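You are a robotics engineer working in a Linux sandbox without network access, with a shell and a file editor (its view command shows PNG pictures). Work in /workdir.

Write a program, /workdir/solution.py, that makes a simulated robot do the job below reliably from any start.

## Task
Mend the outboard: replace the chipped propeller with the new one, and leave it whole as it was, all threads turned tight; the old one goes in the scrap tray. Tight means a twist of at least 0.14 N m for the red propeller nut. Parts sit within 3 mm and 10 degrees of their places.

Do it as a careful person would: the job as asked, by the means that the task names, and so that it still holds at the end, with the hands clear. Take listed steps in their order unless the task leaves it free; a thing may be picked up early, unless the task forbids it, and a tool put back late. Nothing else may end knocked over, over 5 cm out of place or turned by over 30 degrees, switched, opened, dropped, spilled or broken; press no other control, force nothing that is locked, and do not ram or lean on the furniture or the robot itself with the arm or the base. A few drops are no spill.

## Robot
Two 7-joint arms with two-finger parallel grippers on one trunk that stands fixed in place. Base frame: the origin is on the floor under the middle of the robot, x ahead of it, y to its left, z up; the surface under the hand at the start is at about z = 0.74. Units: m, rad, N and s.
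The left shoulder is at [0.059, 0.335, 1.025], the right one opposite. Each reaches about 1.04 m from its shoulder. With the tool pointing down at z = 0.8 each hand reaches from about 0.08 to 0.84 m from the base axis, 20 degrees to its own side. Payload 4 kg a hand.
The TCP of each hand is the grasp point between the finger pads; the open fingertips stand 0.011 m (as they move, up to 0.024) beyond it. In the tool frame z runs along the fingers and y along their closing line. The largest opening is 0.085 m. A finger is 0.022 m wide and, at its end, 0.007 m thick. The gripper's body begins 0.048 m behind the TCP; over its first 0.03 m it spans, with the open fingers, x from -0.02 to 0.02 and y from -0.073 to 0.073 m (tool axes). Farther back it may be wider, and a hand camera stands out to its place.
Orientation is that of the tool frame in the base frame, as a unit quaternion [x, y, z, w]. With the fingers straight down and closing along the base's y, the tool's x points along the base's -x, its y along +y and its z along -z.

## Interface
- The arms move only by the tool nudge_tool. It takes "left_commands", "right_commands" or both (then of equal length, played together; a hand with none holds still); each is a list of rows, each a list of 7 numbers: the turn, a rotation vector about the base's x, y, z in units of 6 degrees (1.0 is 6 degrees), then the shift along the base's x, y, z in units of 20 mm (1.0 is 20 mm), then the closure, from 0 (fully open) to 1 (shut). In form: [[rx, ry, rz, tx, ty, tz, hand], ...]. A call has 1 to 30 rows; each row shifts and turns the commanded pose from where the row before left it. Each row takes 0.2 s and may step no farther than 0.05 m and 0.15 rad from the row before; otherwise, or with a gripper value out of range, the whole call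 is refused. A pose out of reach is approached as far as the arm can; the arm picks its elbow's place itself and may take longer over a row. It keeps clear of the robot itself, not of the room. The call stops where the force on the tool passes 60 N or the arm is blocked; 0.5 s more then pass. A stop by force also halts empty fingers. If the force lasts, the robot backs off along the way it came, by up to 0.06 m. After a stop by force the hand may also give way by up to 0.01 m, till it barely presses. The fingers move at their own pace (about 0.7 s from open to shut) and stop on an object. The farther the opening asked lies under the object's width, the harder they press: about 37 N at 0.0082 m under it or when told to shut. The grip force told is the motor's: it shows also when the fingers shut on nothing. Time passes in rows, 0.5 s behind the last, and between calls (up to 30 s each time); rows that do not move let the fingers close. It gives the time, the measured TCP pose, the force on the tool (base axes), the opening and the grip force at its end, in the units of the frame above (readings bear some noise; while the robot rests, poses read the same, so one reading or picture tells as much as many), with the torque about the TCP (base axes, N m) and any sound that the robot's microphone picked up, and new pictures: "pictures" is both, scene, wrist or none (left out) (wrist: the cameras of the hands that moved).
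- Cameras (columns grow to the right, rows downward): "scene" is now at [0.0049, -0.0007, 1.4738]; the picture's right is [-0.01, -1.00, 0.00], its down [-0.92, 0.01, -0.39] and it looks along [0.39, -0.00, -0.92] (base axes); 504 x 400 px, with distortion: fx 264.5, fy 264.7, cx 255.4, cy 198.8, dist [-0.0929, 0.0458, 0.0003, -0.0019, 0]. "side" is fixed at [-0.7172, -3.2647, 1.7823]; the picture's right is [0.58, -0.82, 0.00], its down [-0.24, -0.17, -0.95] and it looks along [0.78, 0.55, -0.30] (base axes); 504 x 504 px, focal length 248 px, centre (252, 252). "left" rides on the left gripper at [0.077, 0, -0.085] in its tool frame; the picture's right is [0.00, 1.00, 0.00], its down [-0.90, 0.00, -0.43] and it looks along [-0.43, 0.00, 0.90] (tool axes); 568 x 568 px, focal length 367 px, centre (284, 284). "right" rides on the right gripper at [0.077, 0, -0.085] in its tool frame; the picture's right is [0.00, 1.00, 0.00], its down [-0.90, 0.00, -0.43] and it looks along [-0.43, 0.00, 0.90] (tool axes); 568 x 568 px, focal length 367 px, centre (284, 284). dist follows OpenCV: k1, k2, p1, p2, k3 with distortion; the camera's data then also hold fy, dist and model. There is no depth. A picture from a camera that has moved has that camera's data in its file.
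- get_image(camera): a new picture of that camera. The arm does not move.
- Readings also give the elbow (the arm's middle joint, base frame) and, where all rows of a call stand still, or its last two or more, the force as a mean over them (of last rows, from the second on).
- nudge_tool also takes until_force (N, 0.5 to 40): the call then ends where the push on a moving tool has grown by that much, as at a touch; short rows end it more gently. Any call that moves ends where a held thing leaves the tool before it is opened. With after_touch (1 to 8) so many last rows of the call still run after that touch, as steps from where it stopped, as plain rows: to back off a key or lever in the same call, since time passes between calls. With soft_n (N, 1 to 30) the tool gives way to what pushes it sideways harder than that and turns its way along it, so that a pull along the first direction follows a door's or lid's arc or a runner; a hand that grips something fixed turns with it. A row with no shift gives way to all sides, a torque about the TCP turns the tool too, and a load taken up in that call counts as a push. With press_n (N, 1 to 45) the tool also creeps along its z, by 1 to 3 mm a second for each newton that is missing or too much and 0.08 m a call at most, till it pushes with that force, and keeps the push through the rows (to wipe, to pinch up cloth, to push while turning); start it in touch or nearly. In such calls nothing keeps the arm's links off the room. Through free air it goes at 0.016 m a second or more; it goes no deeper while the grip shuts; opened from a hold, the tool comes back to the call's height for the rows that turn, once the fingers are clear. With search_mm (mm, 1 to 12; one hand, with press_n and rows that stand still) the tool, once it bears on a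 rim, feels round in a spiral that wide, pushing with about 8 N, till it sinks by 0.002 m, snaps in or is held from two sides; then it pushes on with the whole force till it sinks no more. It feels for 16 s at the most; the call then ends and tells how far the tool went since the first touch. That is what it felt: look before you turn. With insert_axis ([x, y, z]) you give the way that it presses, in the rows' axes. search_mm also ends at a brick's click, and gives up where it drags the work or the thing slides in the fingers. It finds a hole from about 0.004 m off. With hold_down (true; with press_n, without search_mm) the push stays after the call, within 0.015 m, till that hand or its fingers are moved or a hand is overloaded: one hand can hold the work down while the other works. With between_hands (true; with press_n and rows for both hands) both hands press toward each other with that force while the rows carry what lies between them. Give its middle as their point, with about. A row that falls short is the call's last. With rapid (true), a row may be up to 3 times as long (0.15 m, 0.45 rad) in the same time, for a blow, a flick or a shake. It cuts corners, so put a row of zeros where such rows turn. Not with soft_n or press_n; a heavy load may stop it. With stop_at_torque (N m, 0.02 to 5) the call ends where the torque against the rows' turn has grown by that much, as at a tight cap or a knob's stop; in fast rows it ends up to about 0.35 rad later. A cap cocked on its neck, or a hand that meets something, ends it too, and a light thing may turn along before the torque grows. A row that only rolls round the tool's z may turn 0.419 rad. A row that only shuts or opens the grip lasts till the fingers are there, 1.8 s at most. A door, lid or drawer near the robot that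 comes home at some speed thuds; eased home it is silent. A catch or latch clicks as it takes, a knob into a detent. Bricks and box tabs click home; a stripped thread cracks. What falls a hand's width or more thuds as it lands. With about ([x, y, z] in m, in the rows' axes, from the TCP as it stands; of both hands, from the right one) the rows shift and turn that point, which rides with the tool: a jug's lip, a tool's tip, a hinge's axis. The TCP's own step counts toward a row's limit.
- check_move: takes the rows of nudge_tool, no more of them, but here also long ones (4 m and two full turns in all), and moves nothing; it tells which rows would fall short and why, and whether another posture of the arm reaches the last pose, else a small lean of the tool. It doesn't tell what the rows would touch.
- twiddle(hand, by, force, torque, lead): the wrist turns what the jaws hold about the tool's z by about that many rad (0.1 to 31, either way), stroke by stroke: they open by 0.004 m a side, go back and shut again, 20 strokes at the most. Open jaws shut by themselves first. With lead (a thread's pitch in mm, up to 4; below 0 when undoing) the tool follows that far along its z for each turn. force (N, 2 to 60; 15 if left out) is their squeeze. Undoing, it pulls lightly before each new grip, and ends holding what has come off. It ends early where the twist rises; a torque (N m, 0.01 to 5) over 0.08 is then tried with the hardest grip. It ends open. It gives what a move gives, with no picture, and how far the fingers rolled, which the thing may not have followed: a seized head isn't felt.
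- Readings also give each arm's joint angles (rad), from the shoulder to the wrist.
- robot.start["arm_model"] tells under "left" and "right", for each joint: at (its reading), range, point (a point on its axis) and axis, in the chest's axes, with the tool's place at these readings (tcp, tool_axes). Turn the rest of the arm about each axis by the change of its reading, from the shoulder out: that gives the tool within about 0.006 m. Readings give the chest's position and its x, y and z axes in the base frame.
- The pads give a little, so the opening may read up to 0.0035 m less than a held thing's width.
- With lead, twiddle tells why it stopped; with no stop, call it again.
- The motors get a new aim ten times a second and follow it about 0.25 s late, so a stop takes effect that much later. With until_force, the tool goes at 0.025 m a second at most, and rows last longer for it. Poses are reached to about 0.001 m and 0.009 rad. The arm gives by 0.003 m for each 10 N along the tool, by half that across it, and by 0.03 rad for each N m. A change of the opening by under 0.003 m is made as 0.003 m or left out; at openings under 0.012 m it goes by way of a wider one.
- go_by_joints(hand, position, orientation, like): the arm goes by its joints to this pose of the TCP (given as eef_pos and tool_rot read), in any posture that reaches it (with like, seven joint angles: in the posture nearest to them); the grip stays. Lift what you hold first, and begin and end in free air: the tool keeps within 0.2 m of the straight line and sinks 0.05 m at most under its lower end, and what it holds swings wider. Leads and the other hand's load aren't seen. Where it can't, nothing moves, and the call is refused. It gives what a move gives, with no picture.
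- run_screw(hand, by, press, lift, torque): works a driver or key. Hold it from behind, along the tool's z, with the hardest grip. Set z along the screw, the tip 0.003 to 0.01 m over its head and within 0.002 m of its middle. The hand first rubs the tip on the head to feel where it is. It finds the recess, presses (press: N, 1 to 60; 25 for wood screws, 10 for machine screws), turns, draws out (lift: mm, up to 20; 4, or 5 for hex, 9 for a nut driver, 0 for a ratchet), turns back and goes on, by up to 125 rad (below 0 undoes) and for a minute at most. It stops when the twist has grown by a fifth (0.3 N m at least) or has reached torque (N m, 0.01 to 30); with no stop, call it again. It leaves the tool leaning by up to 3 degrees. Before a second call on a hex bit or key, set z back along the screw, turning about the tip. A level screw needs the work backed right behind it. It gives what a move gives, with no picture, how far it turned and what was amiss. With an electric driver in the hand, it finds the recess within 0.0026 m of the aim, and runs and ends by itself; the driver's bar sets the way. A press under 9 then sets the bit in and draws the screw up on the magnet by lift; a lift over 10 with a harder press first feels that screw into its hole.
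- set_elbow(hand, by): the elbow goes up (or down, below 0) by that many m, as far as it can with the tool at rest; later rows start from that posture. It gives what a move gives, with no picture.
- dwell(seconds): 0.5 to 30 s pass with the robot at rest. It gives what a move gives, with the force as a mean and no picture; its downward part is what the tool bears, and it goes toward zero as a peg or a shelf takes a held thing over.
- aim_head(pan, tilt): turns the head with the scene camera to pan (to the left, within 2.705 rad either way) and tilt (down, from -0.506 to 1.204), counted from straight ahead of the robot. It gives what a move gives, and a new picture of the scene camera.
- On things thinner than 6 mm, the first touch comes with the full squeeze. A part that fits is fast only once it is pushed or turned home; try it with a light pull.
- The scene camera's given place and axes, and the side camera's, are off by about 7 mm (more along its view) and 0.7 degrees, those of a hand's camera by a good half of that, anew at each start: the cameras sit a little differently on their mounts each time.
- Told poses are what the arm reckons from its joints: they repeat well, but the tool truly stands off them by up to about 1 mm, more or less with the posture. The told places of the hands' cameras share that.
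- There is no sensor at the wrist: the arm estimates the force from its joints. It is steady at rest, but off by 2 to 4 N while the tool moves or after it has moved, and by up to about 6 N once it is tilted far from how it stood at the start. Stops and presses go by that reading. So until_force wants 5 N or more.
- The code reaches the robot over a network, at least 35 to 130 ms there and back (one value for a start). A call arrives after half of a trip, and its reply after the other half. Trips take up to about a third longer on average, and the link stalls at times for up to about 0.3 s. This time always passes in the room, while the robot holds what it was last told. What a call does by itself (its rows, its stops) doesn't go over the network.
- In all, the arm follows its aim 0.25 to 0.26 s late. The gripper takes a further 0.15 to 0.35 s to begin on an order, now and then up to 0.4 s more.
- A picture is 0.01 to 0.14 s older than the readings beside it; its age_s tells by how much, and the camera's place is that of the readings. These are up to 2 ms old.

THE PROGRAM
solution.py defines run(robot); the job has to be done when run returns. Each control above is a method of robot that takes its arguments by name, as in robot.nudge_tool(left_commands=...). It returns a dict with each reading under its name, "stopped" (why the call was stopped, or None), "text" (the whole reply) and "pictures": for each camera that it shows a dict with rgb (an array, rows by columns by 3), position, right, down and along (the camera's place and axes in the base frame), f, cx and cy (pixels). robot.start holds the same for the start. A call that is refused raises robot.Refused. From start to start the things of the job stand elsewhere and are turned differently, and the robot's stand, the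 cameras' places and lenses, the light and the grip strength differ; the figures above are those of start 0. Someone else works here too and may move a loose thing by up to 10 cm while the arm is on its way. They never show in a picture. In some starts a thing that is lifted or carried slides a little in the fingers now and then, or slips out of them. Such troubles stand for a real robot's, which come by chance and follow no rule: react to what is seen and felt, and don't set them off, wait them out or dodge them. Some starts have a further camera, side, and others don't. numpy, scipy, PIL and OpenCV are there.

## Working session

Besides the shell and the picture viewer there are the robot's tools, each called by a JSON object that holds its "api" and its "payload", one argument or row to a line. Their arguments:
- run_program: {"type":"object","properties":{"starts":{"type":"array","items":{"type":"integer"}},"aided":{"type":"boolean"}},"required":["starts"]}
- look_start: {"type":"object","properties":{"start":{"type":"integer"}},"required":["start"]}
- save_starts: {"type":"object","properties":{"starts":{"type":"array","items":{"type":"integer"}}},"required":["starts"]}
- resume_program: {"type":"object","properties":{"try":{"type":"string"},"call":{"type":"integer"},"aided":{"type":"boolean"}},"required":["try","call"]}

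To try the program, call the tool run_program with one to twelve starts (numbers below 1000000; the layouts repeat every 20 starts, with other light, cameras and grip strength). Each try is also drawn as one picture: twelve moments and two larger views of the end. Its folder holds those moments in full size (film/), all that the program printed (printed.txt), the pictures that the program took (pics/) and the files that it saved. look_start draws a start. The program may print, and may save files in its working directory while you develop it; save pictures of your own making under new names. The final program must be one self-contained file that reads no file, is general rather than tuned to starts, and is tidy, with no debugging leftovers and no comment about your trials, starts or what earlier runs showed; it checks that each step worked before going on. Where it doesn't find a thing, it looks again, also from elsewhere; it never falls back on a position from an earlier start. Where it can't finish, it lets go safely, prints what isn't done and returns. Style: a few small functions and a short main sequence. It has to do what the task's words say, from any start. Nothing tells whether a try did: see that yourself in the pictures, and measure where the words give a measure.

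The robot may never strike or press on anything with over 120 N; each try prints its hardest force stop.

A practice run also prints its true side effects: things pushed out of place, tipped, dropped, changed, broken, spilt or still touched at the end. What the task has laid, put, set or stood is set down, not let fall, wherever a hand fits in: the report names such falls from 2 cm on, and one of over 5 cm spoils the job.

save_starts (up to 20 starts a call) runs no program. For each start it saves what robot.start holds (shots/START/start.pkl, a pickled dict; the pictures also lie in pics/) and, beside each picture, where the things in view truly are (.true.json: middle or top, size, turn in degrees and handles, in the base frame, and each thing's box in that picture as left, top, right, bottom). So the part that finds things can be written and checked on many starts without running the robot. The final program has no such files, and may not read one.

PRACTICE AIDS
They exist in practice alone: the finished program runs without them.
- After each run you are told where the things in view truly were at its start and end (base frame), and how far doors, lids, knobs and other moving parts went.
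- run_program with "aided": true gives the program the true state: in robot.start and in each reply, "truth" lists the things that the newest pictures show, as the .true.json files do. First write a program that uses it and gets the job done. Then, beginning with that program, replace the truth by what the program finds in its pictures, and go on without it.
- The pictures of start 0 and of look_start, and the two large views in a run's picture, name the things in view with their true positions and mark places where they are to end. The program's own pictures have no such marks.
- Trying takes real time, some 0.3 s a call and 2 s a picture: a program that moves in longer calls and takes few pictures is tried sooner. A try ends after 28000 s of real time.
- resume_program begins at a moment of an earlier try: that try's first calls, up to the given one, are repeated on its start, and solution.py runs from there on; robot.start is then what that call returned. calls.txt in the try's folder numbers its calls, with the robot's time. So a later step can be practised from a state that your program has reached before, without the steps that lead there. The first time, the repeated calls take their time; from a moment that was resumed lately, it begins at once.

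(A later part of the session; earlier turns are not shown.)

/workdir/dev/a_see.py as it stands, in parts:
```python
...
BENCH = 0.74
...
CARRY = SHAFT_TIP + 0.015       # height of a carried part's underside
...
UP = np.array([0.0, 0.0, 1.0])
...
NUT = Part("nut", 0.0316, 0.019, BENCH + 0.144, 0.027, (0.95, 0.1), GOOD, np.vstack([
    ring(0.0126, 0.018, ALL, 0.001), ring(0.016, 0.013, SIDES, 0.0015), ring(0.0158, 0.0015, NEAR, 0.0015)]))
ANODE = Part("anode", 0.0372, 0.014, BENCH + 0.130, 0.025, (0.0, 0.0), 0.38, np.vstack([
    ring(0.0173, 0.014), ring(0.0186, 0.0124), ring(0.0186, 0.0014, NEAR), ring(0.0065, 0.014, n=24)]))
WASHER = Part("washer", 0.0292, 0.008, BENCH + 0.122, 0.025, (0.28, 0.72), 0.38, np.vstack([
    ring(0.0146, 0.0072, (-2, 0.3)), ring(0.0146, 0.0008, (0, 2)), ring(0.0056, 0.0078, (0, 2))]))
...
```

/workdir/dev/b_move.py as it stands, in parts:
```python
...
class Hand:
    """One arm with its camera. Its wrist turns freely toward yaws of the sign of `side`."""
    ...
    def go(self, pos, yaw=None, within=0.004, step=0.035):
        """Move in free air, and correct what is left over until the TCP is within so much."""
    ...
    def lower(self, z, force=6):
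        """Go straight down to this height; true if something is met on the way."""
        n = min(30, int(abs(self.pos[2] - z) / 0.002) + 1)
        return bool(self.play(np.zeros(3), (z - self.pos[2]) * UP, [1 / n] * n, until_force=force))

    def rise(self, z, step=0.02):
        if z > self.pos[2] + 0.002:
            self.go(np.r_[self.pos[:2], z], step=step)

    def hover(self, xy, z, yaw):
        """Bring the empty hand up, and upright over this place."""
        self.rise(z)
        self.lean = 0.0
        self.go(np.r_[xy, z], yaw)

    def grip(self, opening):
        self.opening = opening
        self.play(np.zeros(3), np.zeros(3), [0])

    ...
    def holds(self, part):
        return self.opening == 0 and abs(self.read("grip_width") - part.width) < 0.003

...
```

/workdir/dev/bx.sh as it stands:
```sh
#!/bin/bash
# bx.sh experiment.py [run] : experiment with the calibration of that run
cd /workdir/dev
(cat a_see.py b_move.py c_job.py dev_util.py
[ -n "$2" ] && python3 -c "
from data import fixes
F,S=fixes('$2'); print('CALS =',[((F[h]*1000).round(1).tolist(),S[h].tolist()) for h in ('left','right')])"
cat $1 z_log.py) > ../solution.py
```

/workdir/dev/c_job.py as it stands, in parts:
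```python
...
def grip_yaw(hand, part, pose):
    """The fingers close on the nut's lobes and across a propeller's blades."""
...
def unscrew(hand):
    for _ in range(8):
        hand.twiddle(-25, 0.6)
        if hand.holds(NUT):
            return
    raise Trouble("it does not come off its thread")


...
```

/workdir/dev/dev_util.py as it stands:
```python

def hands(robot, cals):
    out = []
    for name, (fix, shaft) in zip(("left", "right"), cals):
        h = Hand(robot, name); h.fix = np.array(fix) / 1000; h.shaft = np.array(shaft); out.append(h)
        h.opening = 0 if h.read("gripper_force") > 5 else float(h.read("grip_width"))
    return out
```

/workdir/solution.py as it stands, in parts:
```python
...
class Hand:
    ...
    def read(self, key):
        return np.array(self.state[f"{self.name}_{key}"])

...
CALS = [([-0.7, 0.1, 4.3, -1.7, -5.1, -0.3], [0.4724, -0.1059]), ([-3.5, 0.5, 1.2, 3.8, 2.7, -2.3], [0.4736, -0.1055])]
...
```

```bash
cd /workdir/dev; cat > x5.py <<'EOF'

def run(robot):
    import os
    rng = np.random.default_rng(int.from_bytes(os.urandom(4), 'little'))
    _, h = hands(robot, CALS); h.hold = 0.025
    def truth(part):
        for pan, tilt in ((0, 1.1), (-0.5, 1.1), (0.5, 1.1)):
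            r = robot.aim_head(pan=pan, tilt=tilt)
            T = [t for t in r['truth'] if t['name'].endswith(part.name) and 'centre' in t]
            if T: return T[0]
    first = True
    for part in (ANODE, WASHER, NUT):
        for k in range(5):
            try:
                if not first:
                    t = truth(part)
                    if t is None or t['centre'][2] < 0.7 or 15 < t['tilt'] < 165: break
                    pose = np.r_[t['centre'][:2], t['centre'][2] - part.height / 2, np.radians(t['yaw']), 0, 0]
                    h.opening = part.width + 0.018
                    h.hover(pose[:2], 0.95, grip_yaw(h, part, pose))
                    h.go(pose[:3] + (part.hold + 0.03) * UP)
                    if h.lower(pose[2] + part.hold): print('blocked'); break
                    h.grip(0); h.hold = part.hold
                    if not h.holds(part): continue
                    h.rise(CARRY + h.hold)
                first = False
                d = rng.uniform(0.012, 0.065)
                a = rng.choice([1.57, 2.36, 3.14])
                h.go(np.r_[h.shaft - d * np.array([np.cos(a), np.sin(a)]), CARRY + h.hold], 0)
                h.grip(0.06); h.state = robot.dwell(seconds=3)
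                h.hover([0.42, -0.45], 1.0, 0)
                t = truth(part)
                print('X', part.name, round(d, 3), a, t and ((np.array(t['centre']) - np.r_[h.shaft, BENCH]).round(3).tolist(), t['tilt']))
            except Trouble as e:
                print('X', e)
EOF
bash bx.sh x5.py 020_start10
```

```text
(no output)
```

{"api": "resume_program", "payload": {
  "try": "020_start10",
  "call": 81,
  "aided": true
}}

```text
start 10: the program ran to its end; ended at 405 s after 34 calls; force stops 0; side effects: none; picture: runs/022_start10/film.png
truly, at the start (base frame, m): new propeller middle [0.562, 0.213, 0.757], turned 18.0 degrees; brass thrust washer middle [0.473, -0.105, 0.866], turned -90.0 degrees; zinc anode middle [0.473, -0.105, 0.877], turned -90.0 degrees; red propeller nut middle [0.473, -0.105, 0.893], turned -90.0 degrees; chipped propeller middle [0.473, -0.105, 0.845], turned -90.0 degrees; scrap tray top [0.473, -0.367, 0.743], turned 90.0 degrees; scrap tray middle [0.473, -0.367, 0.755], turned -90.0 degrees; electric outboard leaflet middle [0.726, -0.161, 0.873], turned -90.0 degrees
truly, at the end (base frame, m): 
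X it has slipped from the fingers
blocked
X it has slipped from the fingers
X washer 0.025 2.36 None
```

{"api": "resume_program", "payload": {
  "try": "020_start10",
  "call": 81,
  "aided": true
}}

```text
start 10: the program ran to its end; ended at 497 s after 69 calls; force stops 0; side effects: propeller nut is still touched; picture: runs/023_start10/film.png
truly, at the start (base frame, m): new propeller middle [0.562, 0.213, 0.757], turned 18.0 degrees; brass thrust washer middle [0.473, -0.105, 0.866], turned -90.0 degrees; zinc anode middle [0.473, -0.105, 0.877], turned -90.0 degrees; red propeller nut middle [0.473, -0.105, 0.893], turned -90.0 degrees; chipped propeller middle [0.473, -0.105, 0.845], turned -90.0 degrees; scrap tray top [0.473, -0.367, 0.743], turned 90.0 degrees; scrap tray middle [0.473, -0.367, 0.755], turned -90.0 degrees; electric outboard leaflet middle [0.726, -0.161, 0.873], turned -90.0 degrees
truly, at the end (base frame, m): new propeller middle [0.562, 0.213, 0.757], turned 18.0 degrees; red propeller nut middle [0.347, -0.338, 0.749], turned -99.0 degrees; chipped propeller middle [0.473, -0.105, 0.845], turned -91.0 degrees; scrap tray top [0.473, -0.367, 0.743], turned 90.0 degrees; scrap tray middle [0.473, -0.367, 0.755], turned -90.0 degrees; distributor cap middle [0.563, 0.52, 0.79], turned -90.0 degrees; electric outboard leaflet middle [0.73, -0.161, 0.873], turned -90.0 degrees; decoy wing middle [0.366, -0.76, 0.759], turned 0.0 degrees
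X anode 0.023 2.36 ([0.137, -0.05, 0.007], 180)
X anode 0.064 2.36 ([0.044, -0.052, 0.041], 180)
blocked
X washer 0.036 3.14 ([0.104, -0.003, 0.004], 0)
blocked
```

{"api": "resume_program", "payload": {
  "try": "020_start10",
  "call": 81,
  "aided": true
}}

```text
start 10: the program ran to its end; ended at 474 s after 61 calls; force stops 0; side effects: propeller nut is still touched; picture: runs/024_start10/film.png
truly, at the start (base frame, m): new propeller middle [0.562, 0.213, 0.757], turned 18.0 degrees; brass thrust washer middle [0.473, -0.105, 0.866], turned -90.0 degrees; zinc anode middle [0.473, -0.105, 0.877], turned -90.0 degrees; red propeller nut middle [0.473, -0.105, 0.893], turned -90.0 degrees; chipped propeller middle [0.473, -0.105, 0.845], turned -90.0 degrees; scrap tray top [0.473, -0.367, 0.743], turned 90.0 degrees; scrap tray middle [0.473, -0.367, 0.755], turned -90.0 degrees; electric outboard leaflet middle [0.726, -0.161, 0.873], turned -90.0 degrees
truly, at the end (base frame, m): new propeller middle [0.562, 0.213, 0.757], turned 18.0 degrees; zinc anode middle [0.612, -0.198, 0.759], turned 143.0 degrees; red propeller nut middle [0.35, -0.337, 0.749], turned -102.0 degrees; chipped propeller middle [0.473, -0.105, 0.845], turned -90.0 degrees; scrap tray top [0.473, -0.367, 0.743], turned 90.0 degrees; scrap tray middle [0.473, -0.367, 0.755], turned -90.0 degrees; distributor cap middle [0.563, 0.52, 0.79], turned -90.0 degrees; electric outboard leaflet middle [0.726, -0.161, 0.873], turned -90.0 degrees; decoy wing middle [0.366, -0.76, 0.759], turned 0.0 degrees
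X anode 0.033 2.36 ([0.138, -0.093, 0.019], 90)
X washer 0.03 1.57 ([-0.127, -0.088, 0.004], 0)
X washer 0.034 2.36 ([0.1, -0.046, 0.015], 90)
```

{"api": "resume_program", "payload": {
  "try": "020_start10",
  "call": 81,
  "aided": true
}}

```text
start 10: the program ran to its end; ended at 547 s after 91 calls; force stops 0; side effects: none; picture: runs/025_start10/film.png
truly, at the start (base frame, m): new propeller middle [0.562, 0.213, 0.757], turned 18.0 degrees; brass thrust washer middle [0.473, -0.105, 0.866], turned -90.0 degrees; zinc anode middle [0.473, -0.105, 0.877], turned -90.0 degrees; red propeller nut middle [0.473, -0.105, 0.893], turned -90.0 degrees; chipped propeller middle [0.473, -0.105, 0.845], turned -90.0 degrees; scrap tray top [0.473, -0.367, 0.743], turned 90.0 degrees; scrap tray middle [0.473, -0.367, 0.755], turned -90.0 degrees; electric outboard leaflet middle [0.726, -0.161, 0.873], turned -90.0 degrees
truly, at the end (base frame, m): new propeller middle [0.562, 0.213, 0.757], turned 18.0 degrees; brass thrust washer middle [0.378, -0.161, 0.744], turned -79.0 degrees; zinc anode middle [0.582, -0.098, 0.747], turned -56.0 degrees; red propeller nut middle [0.567, -0.225, 0.756], turned 111.0 degrees; chipped propeller middle [0.473, -0.105, 0.845], turned -89.0 degrees; scrap tray top [0.473, -0.367, 0.743], turned 90.0 degrees; scrap tray middle [0.473, -0.367, 0.755], turned -90.0 degrees; distributor cap middle [0.563, 0.52, 0.79], turned -90.0 degrees; remote receiver middle [0.613, -0.67, 0.752], turned 0.0 degrees; decoy wing middle [0.366, -0.76, 0.759], turned 0.0 degrees
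X anode 0.021 3.14 ([0.108, 0.007, 0.007], 0)
blocked
X washer 0.026 2.36 ([0.115, -0.114, 0.004], 0)
X washer 0.032 2.36 ([0.098, -0.082, 0.004], 0)
X washer 0.035 1.57 ([-0.104, -0.013, 0.004], 180)
X washer 0.033 1.57 ([-0.099, -0.058, 0.004], 180)
X it has slipped from the fingers
X nut 0.026 3.14 ([0.093, -0.12, 0.016], 86)
```

```bash
cd /workdir; grep -h "left the tool" -B2 runs/022*/log.txt runs/025*/log.txt | cut -c1-260; grep -h "blocked" -B2 runs/022*/log.txt runs/023*/log.txt runs/025*/log.txt | cut -c1-260
```

```text
#1 t349 nudge_t r  [0.5172, -0.1492, 0.9346] [-0.3  0.2 -0.2] F [-0.5, -0.6, 0.6] w 0.0 23.6 E 1.338 STOP stopped in row 4 (right hand): the held thing left the tool; the commanded pose is now the measured one ['heard: thud']
--
#11 t367 nudge_t r {'until_force': 6} [0.4733, -0.1055, 0.8882] [-0.3 -0.1  0.1] F [-0.7, -0.4, 0.7] w 0.0475 0.1 E 1.338  
#12 t368 nudge_t r  [0.4733, -0.1054, 0.8883] [-0.3 -0.1  0.1] F [-0.2, -0.5, 0.9] w 0.0292 31.1 E 1.338  
#13 t370 nudge_t r  [0.4731, -0.1053, 0.9338] [-0.3  0.2 -0.3] F [0.2, -1.0, -0.3] w 0.0 25.5 E 1.353 STOP stopped in row 4 (right hand): the held thing left the tool; the commanded pose is now the measured one 
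--
#63 t488 nudge_t r {'until_force': 6} [0.3749, -0.1625, 0.765] [-0.1  0.1  0.1] F [0.9, -0.1, 0.7] w 0.0473 0.1 E 1.325  
#64 t489 nudge_t r  [0.3749, -0.1625, 0.7652] [-0.1  0.1  0.1] F [0.8, -0.4, 0.8] w 0.0292 30.8 E 1.325  
#65 t491 nudge_t r  [0.375, -0.1627, 0.8506] [-0.2  0.   0.2] F [0.1, 0.4, -2.3] w 0.0 22.8 E 1.366 STOP stopped in row 6 (right hand): the held thing left the tool; the commanded pose is now the measured one 
#5 t354 nudge_t r  [0.5097, -0.2157, 0.7944] [ 0.2  0.1 -0.2] F [0.5, 0.9, -0.2] w 0.0551 0.0 E 1.2959  
#6 t356 nudge_t r {'until_force': 6} [0.5097, -0.2155, 0.7893] [ 0.2  0.  -0.3] F [-0.2, 0.6, 1.1] w 0.0551 0.0 E 1.2939 STOP stopped in row 6 (right hand): the force on the tool changed by as much as was asked; the commanded pose now l 
blocked
--
#21 t393 nudge_t r  [0.5194, -0.1575, 0.8289] [-0.3  0.   0.1] F [2.8, -1.4, 1.7] w 0.0551 0.0 E 1.287  
#22 t396 nudge_t r {'until_force': 6} [0.5192, -0.1581, 0.8064] [-0.2  0.2  0.1] F [1.9, -0.7, 1.9] w 0.0551 0.0 E 1.2761 STOP stopped in row 14 (right hand): the force on the tool changed by as much as was asked; the commanded pose now  
blocked
--
#38 t429 nudge_t r  [0.5779, -0.1077, 0.7951] [ 0.1 -0.2 -0. ] F [-0.2, 0.4, 0.8] w 0.0467 0.1 E 1.2341  
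#39 t432 nudge_t r {'until_force': 6} [0.5777, -0.1073, 0.7784] [0.1 0.1 0.1] F [1.4, 0.1, 1.5] w 0.0467 0.0 E 1.2251 STOP stopped in row 12 (right hand): the force on the tool changed by as much as was asked; the commanded pose now  
blocked
--
#9 t366 nudge_t r  [0.5819, -0.0979, 0.7943] [0.2 0.1 0.2] F [0.5, -0.1, 1.2] w 0.0556 0.0 E 1.2299  
#10 t369 nudge_t r {'until_force': 6} [0.5812, -0.0977, 0.7782] [0.2 0.3 0.2] F [0.9, -0.7, 2.4] w 0.0556 0.1 E 1.2192 STOP stopped in row 11 (right hand): the force on the tool changed by as much as was asked; the commanded pose now  
blocked
```

View /workdir/runs/025_start10/film.png

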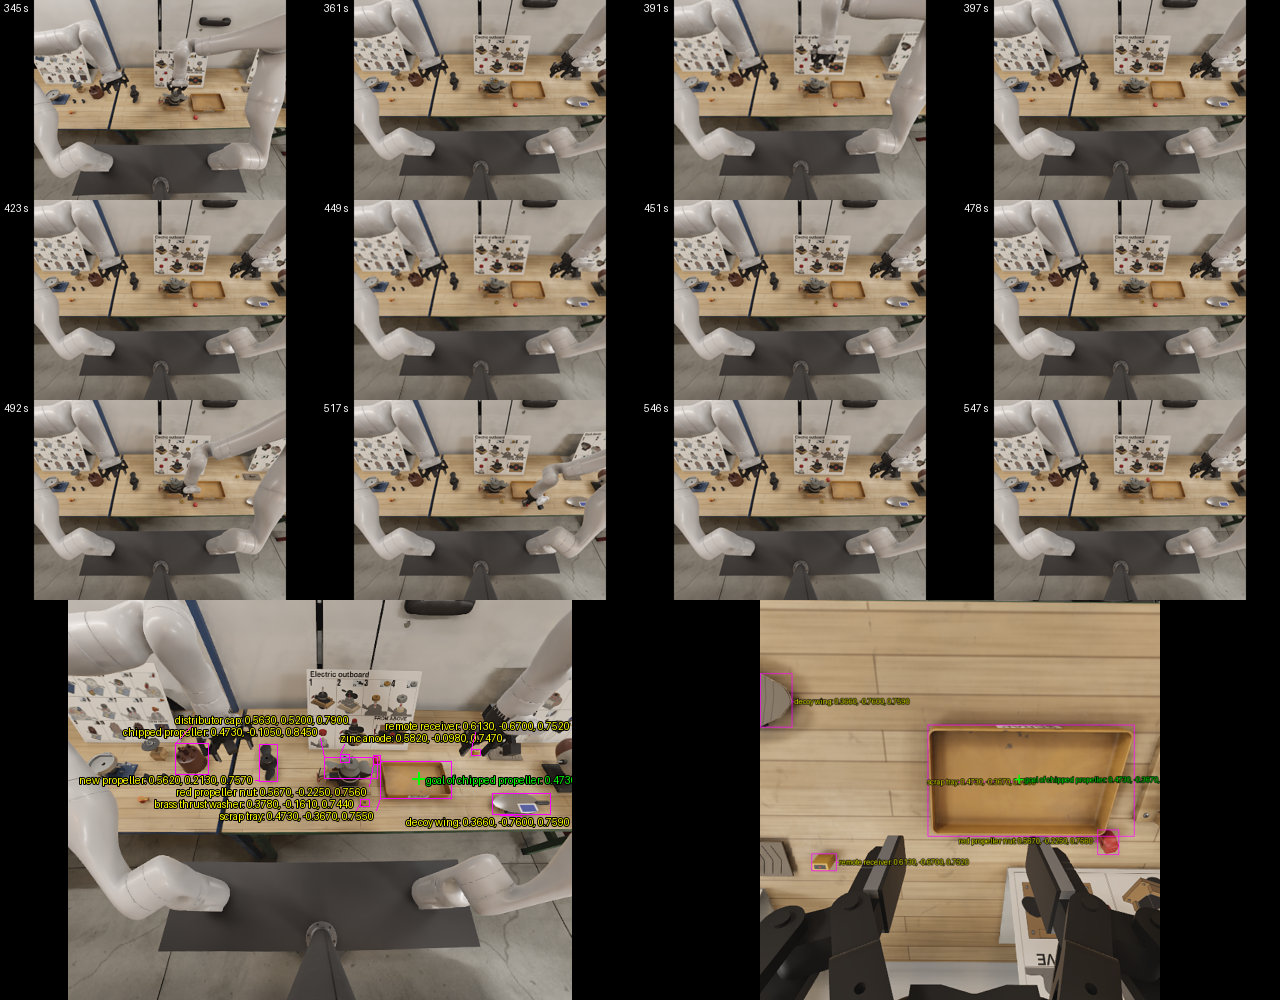

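```bash
cd /workdir/dev; cat > x6.py <<'EOF'

def run(robot):
    import os
    rng = np.random.default_rng(int.from_bytes(os.urandom(4), 'little'))
    h = Hand(robot, "right")
    def truth(part):
        for pan, tilt in ((0, 1.1), (-0.5, 1.1), (0.5, 1.1)):
            r = robot.aim_head(pan=pan, tilt=tilt)
            T = [t for t in r['truth'] if t['name'].endswith(part.name) and 'centre' in t]
            if T: return T[0]
    h.shaft = np.array(truth(NUT)['centre'][:2])
    h.go(np.array([0.42, h.shaft[1] - 0.35, 1.08]), -0.5)
    for part in (NUT, ANODE, WASHER):
        t = truth(part)
        for k in range(6):
            try:
                if t is None or t['centre'][2] < 0.7 or 15 < t['tilt'] < (165 if part is not NUT else 200): break
                pose = np.r_[t['centre'][:2], t['centre'][2] - part.height / 2, np.radians(t['yaw']), 0, 0]
                if k and pose[0] > h.shaft[0] - 0.075 and pose[1] > h.shaft[1] - 0.17 and pose[2] < 0.8: break
                if part is NUT and k == 0: pose[2] = NUT.seat
                h.opening = part.width + 0.018
                h.hover(pose[:2], 0.95, grip_yaw(h, part, pose))
                h.go(pose[:3] + (part.hold + 0.03) * UP, within=0.001)
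                if h.lower(pose[2] + part.hold): print(' blocked'); break
                h.grip(0); h.hold = part.hold
                if h.holds(part):
                    if part is NUT and k == 0: unscrew(h)
                    h.rise(CARRY + h.hold)
                    d = rng.uniform(0.01, 0.1)
                    a = rng.choice([0, 0.9, 1.57])
                    h.go(np.r_[h.shaft - d * np.array([np.cos(a), np.sin(a)]), CARRY + h.hold], 0)
                    h.grip(0.06); h.state = robot.dwell(seconds=2.5)
                    h.hover([0.42, h.shaft[1] - 0.35], 1.0, 0)
                    t = truth(part)
                    print(' X', part.name, round(d, 3), a, t and ((np.array(t['centre']) - np.r_[h.shaft, BENCH]).round(3).tolist(), t['tilt']))
                    continue
            except Trouble as e:
                print(' slip', e)
            h.grip(0.06); h.hover([0.42, h.shaft[1] - 0.35], 1.0, 0)
            t = truth(part)
EOF
bash bx.sh x6.py
```

```text
(no output)
```

{"api": "run_program", "payload": {
  "starts": [0,1,2,3,4,7,8,9,10,11,12,13],
  "aided": true
}}

```text
start 0: the program ran to its end; ended at 346 s after 162 calls; force stops 4, the hardest at 113 N; side effects: none; picture: runs/026_start0/film.png
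truly, at the start (base frame, m): new propeller middle [0.459, 0.179, 0.757], turned 160.0 degrees; brass thrust washer middle [0.423, -0.055, 0.866], turned -90.0 degrees; zinc anode middle [0.423, -0.055, 0.877], turned -90.0 degrees; red propeller nut middle [0.423, -0.055, 0.893], turned -90.0 degrees; chipped propeller middle [0.423, -0.055, 0.845], turned -90.0 degrees; scrap tray top [0.423, -0.317, 0.743], turned 90.0 degrees; scrap tray middle [0.423, -0.317, 0.755], turned -90.0 degrees; electric outboard leaflet middle [0.681, -0.001, 0.873], turned -87.0 degrees
truly, at the end (base frame, m): new propeller middle [0.459, 0.179, 0.757], turned 160.0 degrees; zinc anode middle [0.423, -0.055, 0.877], turned -90.0 degrees; red propeller nut middle [0.423, -0.055, 0.893], turned -90.0 degrees; chipped propeller middle [0.423, -0.055, 0.845], turned -90.0 degrees; scrap tray top [0.423, -0.317, 0.743], turned 90.0 degrees; scrap tray middle [0.423, -0.317, 0.755], turned -90.0 degrees; remote receiver middle [0.563, -0.62, 0.752], turned 0.0 degrees; electric outboard leaflet middle [0.681, -0.001, 0.873], turned -87.0 degrees; decoy wing middle [0.316, -0.71, 0.759], turned 0.0 degrees

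start 1: the program ran to its end; ended at 245 s after 120 calls; force stops 1, the hardest at 78 N; side effects: none; picture: runs/026_start1/film.png
truly, at the start (base frame, m): new propeller middle [0.37, 0.321, 0.757], turned -53.0 degrees; zinc anode middle [0.423, 0.095, 0.877], turned -90.0 degrees; red propeller nut middle [0.423, 0.095, 0.893], turned -90.0 degrees; chipped propeller middle [0.423, 0.095, 0.845], turned -90.0 degrees; scrap tray top [0.423, -0.167, 0.743], turned 90.0 degrees; scrap tray middle [0.423, -0.167, 0.755], turned -90.0 degrees; electric outboard leaflet middle [0.701, 0.107, 0.873], turned -86.0 degrees
truly, at the end (base frame, m): new propeller middle [0.37, 0.321, 0.757], turned -53.0 degrees; zinc anode middle [0.423, 0.095, 0.877], turned -90.0 degrees; red propeller nut middle [0.423, 0.095, 0.893], turned -90.0 degrees; chipped propeller middle [0.423, 0.095, 0.845], turned -90.0 degrees; scrap tray top [0.423, -0.167, 0.743], turned 90.0 degrees; scrap tray middle [0.423, -0.167, 0.755], turned -90.0 degrees; remote receiver middle [0.563, -0.47, 0.752], turned 0.0 degrees; decoy wing middle [0.316, -0.56, 0.759], turned 0.0 degrees

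start 2: the program ran to its end; ended at 254 s after 122 calls; force stops 0; side effects: none; picture: runs/026_start2/film.png
truly, at the start (base frame, m): new propeller middle [0.438, 0.255, 0.757], turned 147.0 degrees; zinc anode middle [0.473, 0.045, 0.877], turned -90.0 degrees; red propeller nut middle [0.473, 0.045, 0.893], turned -90.0 degrees; chipped propeller middle [0.473, 0.045, 0.845], turned -90.0 degrees; scrap tray top [0.473, -0.217, 0.743], turned 90.0 degrees; scrap tray middle [0.473, -0.217, 0.755], turned -90.0 degrees
truly, at the end (base frame, m): new propeller middle [0.438, 0.255, 0.757], turned 147.0 degrees; zinc anode middle [0.473, 0.045, 0.877], turned -90.0 degrees; red propeller nut middle [0.473, 0.045, 0.893], turned -87.0 degrees; chipped propeller middle [0.473, 0.045, 0.845], turned -90.0 degrees; scrap tray top [0.473, -0.217, 0.743], turned 90.0 degrees; scrap tray middle [0.473, -0.217, 0.755], turned -90.0 degrees; remote receiver middle [0.613, -0.52, 0.752], turned 0.0 degrees; decoy wing middle [0.366, -0.61, 0.759], turned 0.0 degrees

start 3: the program ran to its end; ended at 356 s after 157 calls; force stops 0; side effects: none; picture: runs/026_start3/film.png
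truly, at the start (base frame, m): new propeller middle [0.564, 0.236, 0.757], turned -41.0 degrees; brass thrust washer middle [0.623, -0.005, 0.866], turned -90.0 degrees; zinc anode middle [0.623, -0.005, 0.877], turned -90.0 degrees; red propeller nut middle [0.623, -0.005, 0.893], turned -90.0 degrees; chipped propeller middle [0.623, -0.005, 0.845], turned -90.0 degrees; scrap tray top [0.623, -0.267, 0.743], turned 90.0 degrees
truly, at the end (base frame, m): new propeller middle [0.564, 0.236, 0.757], turned -41.0 degrees; zinc anode middle [0.623, -0.004, 0.877], turned -90.0 degrees; red propeller nut middle [0.623, -0.005, 0.893], turned -89.0 degrees; chipped propeller middle [0.623, -0.005, 0.845], turned -90.0 degrees; scrap tray top [0.623, -0.267, 0.743], turned 90.0 degrees; scrap tray middle [0.623, -0.267, 0.755], turned -90.0 degrees; decoy wing middle [0.516, -0.66, 0.759], turned 0.0 degrees

start 4: the program ran to its end; ended at 249 s after 121 calls; force stops 0; side effects: none; picture: runs/026_start4/film.png
truly, at the start (base frame, m): new propeller middle [0.57, 0.338, 0.757], turned 121.0 degrees; zinc anode middle [0.473, 0.095, 0.877], turned -90.0 degrees; red propeller nut middle [0.473, 0.095, 0.893], turned -90.0 degrees; chipped propeller middle [0.473, 0.095, 0.845], turned -90.0 degrees; scrap tray top [0.473, -0.167, 0.743], turned 90.0 degrees; scrap tray middle [0.473, -0.167, 0.755], turned -90.0 degrees; electric outboard leaflet middle [0.735, -0.018, 0.873], turned -99.0 degrees
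truly, at the end (base frame, m): new propeller middle [0.57, 0.338, 0.757], turned 121.0 degrees; zinc anode middle [0.473, 0.095, 0.877], turned -90.0 degrees; red propeller nut middle [0.473, 0.095, 0.893], turned -85.0 degrees; chipped propeller middle [0.473, 0.095, 0.845], turned -90.0 degrees; scrap tray top [0.473, -0.167, 0.743], turned 90.0 degrees; scrap tray middle [0.473, -0.167, 0.755], turned -90.0 degrees; remote receiver middle [0.613, -0.47, 0.752], turned 0.0 degrees; decoy wing middle [0.366, -0.56, 0.759], turned 0.0 degrees; electric outboard leaflet middle [0.735, -0.018, 0.873], turned -99.0 degrees

start 7: the program ran to its end; ended at 235 s after 113 calls; force stops 1, the hardest at 60 N; side effects: none; picture: runs/026_start7/film.png
truly, at the start (base frame, m): new propeller middle [0.346, 0.253, 0.757], turned -49.0 degrees; zinc anode middle [0.423, -0.005, 0.877], turned -90.0 degrees; red propeller nut middle [0.423, -0.005, 0.893], turned -90.0 degrees; chipped propeller middle [0.423, -0.005, 0.845], turned -90.0 degrees; scrap tray top [0.423, -0.267, 0.743], turned 90.0 degrees; scrap tray middle [0.423, -0.267, 0.755], turned -90.0 degrees; electric outboard leaflet middle [0.659, -0.049, 0.873], turned -88.0 degrees
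truly, at the end (base frame, m): new propeller middle [0.346, 0.253, 0.757], turned -49.0 degrees; zinc anode middle [0.423, -0.006, 0.877], turned -90.0 degrees; red propeller nut middle [0.423, -0.005, 0.893], turned -90.0 degrees; chipped propeller middle [0.423, -0.005, 0.845], turned -90.0 degrees; scrap tray top [0.423, -0.267, 0.743], turned 90.0 degrees; scrap tray middle [0.423, -0.267, 0.755], turned -90.0 degrees; remote receiver middle [0.563, -0.57, 0.752], turned 0.0 degrees; decoy wing middle [0.316, -0.66, 0.759], turned 0.0 degrees; electric outboard leaflet middle [0.659, -0.049, 0.873], turned -88.0 degrees

start 8: the program ran to its end; ended at 361 s after 171 calls; force stops 0; side effects: none; picture: runs/026_start8/film.png
truly, at the start (base frame, m): new propeller middle [0.471, 0.16, 0.757], turned -113.0 degrees; brass thrust washer middle [0.523, -0.055, 0.866], turned -90.0 degrees; zinc anode middle [0.523, -0.055, 0.877], turned -90.0 degrees; red propeller nut middle [0.523, -0.055, 0.893], turned -90.0 degrees; chipped propeller middle [0.523, -0.055, 0.845], turned -90.0 degrees; scrap tray top [0.523, -0.317, 0.743], turned 90.0 degrees; scrap tray middle [0.523, -0.317, 0.755], turned -90.0 degrees
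truly, at the end (base frame, m): new propeller middle [0.471, 0.16, 0.757], turned -113.0 degrees; zinc anode middle [0.523, -0.054, 0.877], turned -90.0 degrees; red propeller nut middle [0.523, -0.055, 0.894], turned -31.0 degrees; chipped propeller middle [0.523, -0.055, 0.845], turned -90.0 degrees; scrap tray top [0.523, -0.317, 0.743], turned 90.0 degrees; scrap tray middle [0.523, -0.317, 0.755], turned -90.0 degrees; decoy wing middle [0.416, -0.71, 0.759], turned 0.0 degrees; remote receiver middle [0.663, -0.62, 0.752], turned 0.0 degrees

start 9: the program ran to its end; ended at 257 s after 122 calls; force stops 0; side effects: none; picture: runs/026_start9/film.png
truly, at the start (base frame, m): new propeller middle [0.45, 0.252, 0.757], turned 34.0 degrees; zinc anode middle [0.473, 0.045, 0.877], turned -90.0 degrees; red propeller nut middle [0.473, 0.045, 0.893], turned -90.0 degrees; chipped propeller middle [0.473, 0.045, 0.845], turned -90.0 degrees; scrap tray top [0.473, -0.217, 0.743], turned 90.0 degrees; scrap tray middle [0.473, -0.217, 0.755], turned -90.0 degrees; electric outboard leaflet middle [0.717, 0.132, 0.873], turned -102.0 degrees
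truly, at the end (base frame, m): new propeller middle [0.45, 0.252, 0.757], turned 34.0 degrees; zinc anode middle [0.473, 0.044, 0.877], turned -90.0 degrees; red propeller nut middle [0.473, 0.045, 0.893], turned -87.0 degrees; chipped propeller middle [0.473, 0.045, 0.845], turned -90.0 degrees; scrap tray top [0.473, -0.217, 0.743], turned 90.0 degrees; scrap tray middle [0.473, -0.217, 0.755], turned -90.0 degrees; remote receiver middle [0.613, -0.52, 0.752], turned 0.0 degrees; decoy wing middle [0.366, -0.61, 0.759], turned 0.0 degrees; electric outboard leaflet middle [0.717, 0.132, 0.873], turned -102.0 degrees

start 10: the program ran to its end; ended at 349 s after 164 calls; force stops 1, the hardest at 62 N; side effects: none; picture: runs/026_start10/film.png
truly, at the start (base frame, m): new propeller middle [0.562, 0.213, 0.757], turned 18.0 degrees; brass thrust washer middle [0.473, -0.105, 0.866], turned -90.0 degrees; zinc anode middle [0.473, -0.105, 0.877], turned -90.0 degrees; red propeller nut middle [0.473, -0.105, 0.893], turned -90.0 degrees; chipped propeller middle [0.473, -0.105, 0.845], turned -90.0 degrees; scrap tray top [0.473, -0.367, 0.743], turned 90.0 degrees; scrap tray middle [0.473, -0.367, 0.755], turned -90.0 degrees; electric outboard leaflet middle [0.726, -0.161, 0.873], turned -90.0 degrees
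truly, at the end (base frame, m): new propeller middle [0.562, 0.213, 0.757], turned 18.0 degrees; brass thrust washer middle [0.473, -0.105, 0.866], turned -90.0 degrees; zinc anode middle [0.473, -0.105, 0.877], turned -90.0 degrees; red propeller nut middle [0.473, -0.105, 0.893], turned -90.0 degrees; chipped propeller middle [0.473, -0.105, 0.845], turned -90.0 degrees; scrap tray top [0.473, -0.367, 0.743], turned 90.0 degrees; scrap tray middle [0.473, -0.367, 0.755], turned -90.0 degrees; remote receiver middle [0.613, -0.67, 0.752], turned 0.0 degrees; decoy wing middle [0.366, -0.76, 0.759], turned 0.0 degrees

start 11: the program ran to its end; ended at 245 s after 115 calls; force stops 1, the hardest at 60 N; side effects: none; picture: runs/026_start11/film.png
truly, at the start (base frame, m): new propeller middle [0.413, 0.218, 0.757], turned -100.0 degrees; zinc anode middle [0.473, 0.045, 0.877], turned -90.0 degrees; red propeller nut middle [0.473, 0.045, 0.893], turned -90.0 degrees; chipped propeller middle [0.473, 0.045, 0.845], turned -90.0 degrees; scrap tray top [0.473, -0.217, 0.743], turned 90.0 degrees; scrap tray middle [0.473, -0.217, 0.755], turned -90.0 degrees
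truly, at the end (base frame, m): new propeller middle [0.413, 0.218, 0.757], turned -100.0 degrees; zinc anode middle [0.473, 0.044, 0.877], turned -90.0 degrees; red propeller nut middle [0.473, 0.045, 0.893], turned -90.0 degrees; chipped propeller middle [0.473, 0.045, 0.845], turned -90.0 degrees; scrap tray top [0.473, -0.217, 0.743], turned 90.0 degrees; scrap tray middle [0.473, -0.217, 0.755], turned -90.0 degrees; remote receiver middle [0.613, -0.52, 0.752], turned 0.0 degrees; decoy wing middle [0.366, -0.61, 0.759], turned 0.0 degrees

start 12: the program ran to its end; ended at 252 s after 124 calls; force stops 0; side effects: none; picture: runs/026_start12/film.png
truly, at the start (base frame, m): new propeller middle [0.366, 0.292, 0.757], turned 174.0 degrees; zinc anode middle [0.423, -0.005, 0.877], turned -90.0 degrees; red propeller nut middle [0.423, -0.005, 0.893], turned -90.0 degrees; chipped propeller middle [0.423, -0.005, 0.845], turned -90.0 degrees; scrap tray top [0.423, -0.267, 0.743], turned 90.0 degrees; scrap tray middle [0.423, -0.267, 0.755], turned -90.0 degrees; electric outboard leaflet middle [0.692, 0.052, 0.873], turned -96.0 degrees
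truly, at the end (base frame, m): new propeller middle [0.366, 0.292, 0.757], turned 174.0 degrees; zinc anode middle [0.422, -0.005, 0.877], turned -90.0 degrees; red propeller nut middle [0.423, -0.005, 0.893], turned -90.0 degrees; chipped propeller middle [0.423, -0.005, 0.845], turned -90.0 degrees; scrap tray top [0.423, -0.267, 0.743], turned 90.0 degrees; scrap tray middle [0.423, -0.267, 0.755], turned -90.0 degrees; remote receiver middle [0.563, -0.57, 0.752], turned 0.0 degrees; decoy wing middle [0.316, -0.66, 0.759], turned 0.0 degrees

start 13: the program ran to its end; ended at 244 s after 114 calls; force stops 4, the hardest at 74 N; side effects: none; picture: runs/026_start13/film.png
truly, at the start (base frame, m): new propeller middle [0.567, 0.21, 0.757], turned 163.0 degrees; zinc anode middle [0.423, -0.105, 0.877], turned -90.0 degrees; red propeller nut middle [0.423, -0.105, 0.893], turned -90.0 degrees; chipped propeller middle [0.423, -0.105, 0.845], turned -90.0 degrees; scrap tray top [0.423, -0.367, 0.743], turned 90.0 degrees; electric outboard leaflet middle [0.698, -0.161, 0.873], turned -86.0 degrees; scrap tray middle [0.423, -0.367, 0.755], turned -90.0 degrees
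truly, at the end (base frame, m): new propeller middle [0.567, 0.21, 0.757], turned 163.0 degrees; zinc anode middle [0.423, -0.105, 0.877], turned -90.0 degrees; red propeller nut middle [0.423, -0.105, 0.893], turned -90.0 degrees; chipped propeller middle [0.423, -0.105, 0.845], turned -90.0 degrees; scrap tray top [0.423, -0.367, 0.743], turned 90.0 degrees; scrap tray middle [0.423, -0.367, 0.755], turned -90.0 degrees; remote receiver middle [0.563, -0.67, 0.752], turned 0.0 degrees; decoy wing middle [0.316, -0.76, 0.759], turned 0.0 degrees; electric outboard leaflet middle [0.698, -0.161, 0.873], turned -86.0 degrees
```

```bash
cd /workdir; grep -h "^ X" runs/026*/log.txt | sort -k4,4 -k3,3n; grep -c "^ slip" runs/026*/log.txt | tr '\n' ' '
```

```text
 X anode 0.03 0.9 ([0.0, 0.0, 0.137], 0)
runs/026_start0/log.txt:6 runs/026_start1/log.txt:6 runs/026_start10/log.txt:5 runs/026_start11/log.txt:6 runs/026_start12/log.txt:6 runs/026_start13/log.txt:6 runs/026_start2/log.txt:7 runs/026_start3/log.txt:6 runs/026_start4/log.txt:7 runs/026_start7/log.txt:6 runs/026_start8/log.txt:6 runs/026_start9/log.txt:6 
```

```bash
cd /workdir; sed -n 1,22p runs/026_start0/log.txt | cut -c1-250; grep -n "passed\|blocked\| N" runs/026_start0/log.txt | grep STOP | cut -c1-250 | head -5
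```

```text
#1 aim_head {'pan': 0, 'tilt': 1.1}
#2 t3 nudge_t r  [0.4196, -0.4057, 1.0793] [-28.6   0.1   0.1] F [0.1, 0.7, 0.3] w 0.0851 0.1 E 1.4172  
#3 aim_head {'pan': 0, 'tilt': 1.1}
#4 t8 nudge_t r  [0.4227, -0.0542, 0.9502] [29.9 -0.2 -0.1] F [-1.9, -0.8, -1.0] w 0.0505 0.1 E 1.3411  
#5 t8 nudge_t r  [0.4228, -0.0557, 0.9408] [29.9 -0.2 -0.1] F [-1.2, 1.0, 0.3] w 0.0505 0.1 E 1.3389  
#6 t12 nudge_t r {'until_force': 6} [0.4232, -0.0559, 0.9105] [29.9 -0.2 -0.1] F [-0.3, 1.0, -2.4] w 0.0505 0.1 E 1.329  
#7 t14 nudge_t r  [0.4226, -0.0549, 0.9109] [30.   0.1  0.3] F [-0.9, 2.0, 0.3] w 0.035 37.1 E 1.3279  
#8 t16 nudge_t r  [0.4234, -0.0551, 0.9109] [30.   0.3 -0.2] F [-0.9, 0.3, 1.4] w 0.0608 0.1 E 1.3271  
#9 t18 nudge_t r  [0.4232, -0.0554, 0.9998] [30.   0.   0.4] F [-1.3, 0.8, -3.0] w 0.0608 0.0 E 1.3532  
#10 t21 nudge_t r  [0.4198, -0.4047, 0.9999] [-0.2 -0.2 -0.3] F [-1.5, 0.3, -0.6] w 0.0608 0.0 E 1.387  
#11 aim_head {'pan': 0, 'tilt': 1.1}
#12 t26 nudge_t r  [0.4229, -0.0546, 0.9492] [30.1 -0.1  0.2] F [-1.8, 0.6, -1.9] w 0.0498 0.2 E 1.3409  
#13 t26 nudge_t r  [0.4233, -0.0556, 0.9408] [30.1 -0.1  0.2] F [-1.6, -0.1, -1.4] w 0.0498 0.1 E 1.3379  
#14 t30 nudge_t r {'until_force': 6} [0.4233, -0.0548, 0.9106] [30.1 -0.1  0.2] F [-2.2, 2.2, -0.8] w 0.0498 0.0 E 1.3281  
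#15 t32 nudge_t r  [0.4232, -0.0548, 0.9105] [30.1 -0.1  0.2] F [-2.1, 2.2, -0.5] w 0.035 36.8 E 1.3281  
#16 t33 nudge_t r  [0.4232, -0.0548, 0.9105] [30.1 -0.1  0.2] F [-2.1, 2.1, -0.6] w 0.0608 0.0 E 1.3281  
#17 t35 nudge_t r  [0.4235, -0.0546, 1.0001] [30.1  0.2 -0.2] F [-0.3, -0.5, -0.3] w 0.0608 0.0 E 1.354  
#18 t39 nudge_t r  [0.4194, -0.4054, 0.9998] [ 0.3 -0.2  0.1] F [0.3, 0.4, -1.7] w 0.0608 0.0 E 1.3848  
#19 aim_head {'pan': 0, 'tilt': 1.1}
#20 t43 nudge_t r  [0.423, -0.0548, 0.9494] [29.5  0.4 -0. ] F [-0.4, 1.1, 0.2] w 0.0498 0.2 E 1.3398  
#21 t44 nudge_t r  [0.4231, -0.0552, 0.9403] [29.5 -0.  -0.4] F [-1.7, 1.6, 0.1] w 0.0498 0.0 E 1.338  
#22 t48 nudge_t r {'until_force': 6} [0.4231, -0.0549, 0.9108] [29.5 -0.  -0.4] F [-2.3, -0.4, 0.0] w 0.0498 0.1 E 1.3281  
69:#68 t145 nudge_t r  [0.4198, -0.0534, 0.9264] [0.7 0.8 0. ] F [-4.7, -1.9, 22.7] w 0.0 29.8 E 1.3519 STOP stopped in row 3 (right hand): the force on the tool passed its limit at 113 N (the readings are from after th 
82:#80 t168 nudge_t r  [0.4214, -0.0548, 0.9183] [ 0.1  1.5 -0.1] F [1.4, 0.2, -1.6] w 0.0319 36.8 E 1.3491 STOP stopped in row 3 (right hand): the force on the tool passed its limit at 63 N (the readings are from after the 
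103:#99 t208 nudge_t r  [0.4217, -0.0548, 0.9082] [-0.1  0.3  0.2] F [-1.9, -1.0, 6.6] w 0.0315 37.1 E 1.3509 STOP stopped in row 4 (right hand): the force on the tool passed its limit at 60 N (the readings are from after the 
124:#118 t247 nudge_t r  [0.423, -0.0546, 0.8888] [ 0.   0.  -0.3] F [1.4, 1.8, 1.4] w 0.0369 36.8 E 1.3469 STOP stopped in row 1 (right hand): the force on the tool passed its limit at 60 N (the readings are from after the 
```

```bash
cd /workdir; sed -n 62,72p runs/026_start0/log.txt | cut -c1-420
```

```text
#61 t132 nudge_t r  [0.4197, -0.4048, 1.0003] [-0.3 -0.1  0.1] F [-1.6, 1.1, -1.4] w 0.0604 0.1 E 1.392  
#62 aim_head {'pan': 0, 'tilt': 1.1}
#63 t137 nudge_t r  [0.423, -0.0543, 0.9495] [ 0.2  0.1 -0.1] F [0.1, 0.6, -1.7] w 0.0551 0.1 E 1.359  
#64 t138 nudge_t r  [0.4228, -0.0556, 0.9256] [0.2 0.1 0. ] F [-1.3, 1.1, 0.1] w 0.0551 0.1 E 1.3531  
#65 t142 nudge_t r {'until_force': 6} [0.4232, -0.0556, 0.895] [ 0.2  0.1 -0.1] F [-0.6, -1.2, -0.7] w 0.0551 0.1 E 1.3421  
#66 t143 nudge_t r  [0.4232, -0.0553, 0.8949] [0.2 0.1 0. ] F [-0.7, -0.8, -1.0] w 0.0372 36.8 E 1.3421  
#67 t144 nudge_t r  [0.4219, -0.0546, 0.911] [0.3 1.  0. ] F [4.1, 9.3, -46.0] w 0.0315 36.4 E 1.3459  
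#68 t145 nudge_t r  [0.4198, -0.0534, 0.9264] [0.7 0.8 0. ] F [-4.7, -1.9, 22.7] w 0.0 29.8 E 1.3519 STOP stopped in row 3 (right hand): the force on the tool passed its limit at 113 N (the readings are from after th 
#69 t146 nudge_t r  [0.3835, -0.1058, 0.9249] [-0.1  0.3 -0.1] F [0.5, 1.2, -1.7] w 0.0 29.2 E 1.3789 STOP stopped in row 3 (right hand): the held thing left the tool; the commanded pose is now the measured one 
 slip it has slipped from the fingers
#70 t148 nudge_t r  [0.3836, -0.1057, 0.925] [-0.1  0.3 -0.1] F [0.9, 1.2, -2.0] w 0.06 0.0 E 1.3789  
```

```bash
cd /workdir/dev; python3 - <<'EOF'
s=open('x6.py').read()
s=s.replace("np.radians(t['yaw'])","np.radians(t['yaw'] + 30)")
s=s.replace("        t = truth(part)\n        for k","        if part is not NUT and not dropped: return\n        dropped = False\n        t = truth(part)\n        for k")
s=s.replace("                    h.grip(0.06); h.state = robot.dwell","                    dropped = True\n                    h.grip(0.06); h.state = robot.dwell")
s=s.replace("print(' slip', e)","print(' slip', e); dropped = dropped or 'slipped' in str(e)")
s=s.replace("if part is NUT and k == 0: unscrew(h)","if part is NUT and pose[2] > 0.87: unscrew(h)")
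s=s.replace("                    h.rise(CARRY + h.hold)\n","                    if pose[2] > 0.85 and h.lower(CARRY + h.hold, force=12): print(' stuck'); h.grip(0.06); h.rise(1.0); return\n                    h.rise(CARRY + h.hold)\n")
open('x6.py','w').write(s)
EOF
bash bx.sh x6.py; python3 -c "import ast;ast.parse(open('../solution.py').read())"
```

```text
(no output)
```

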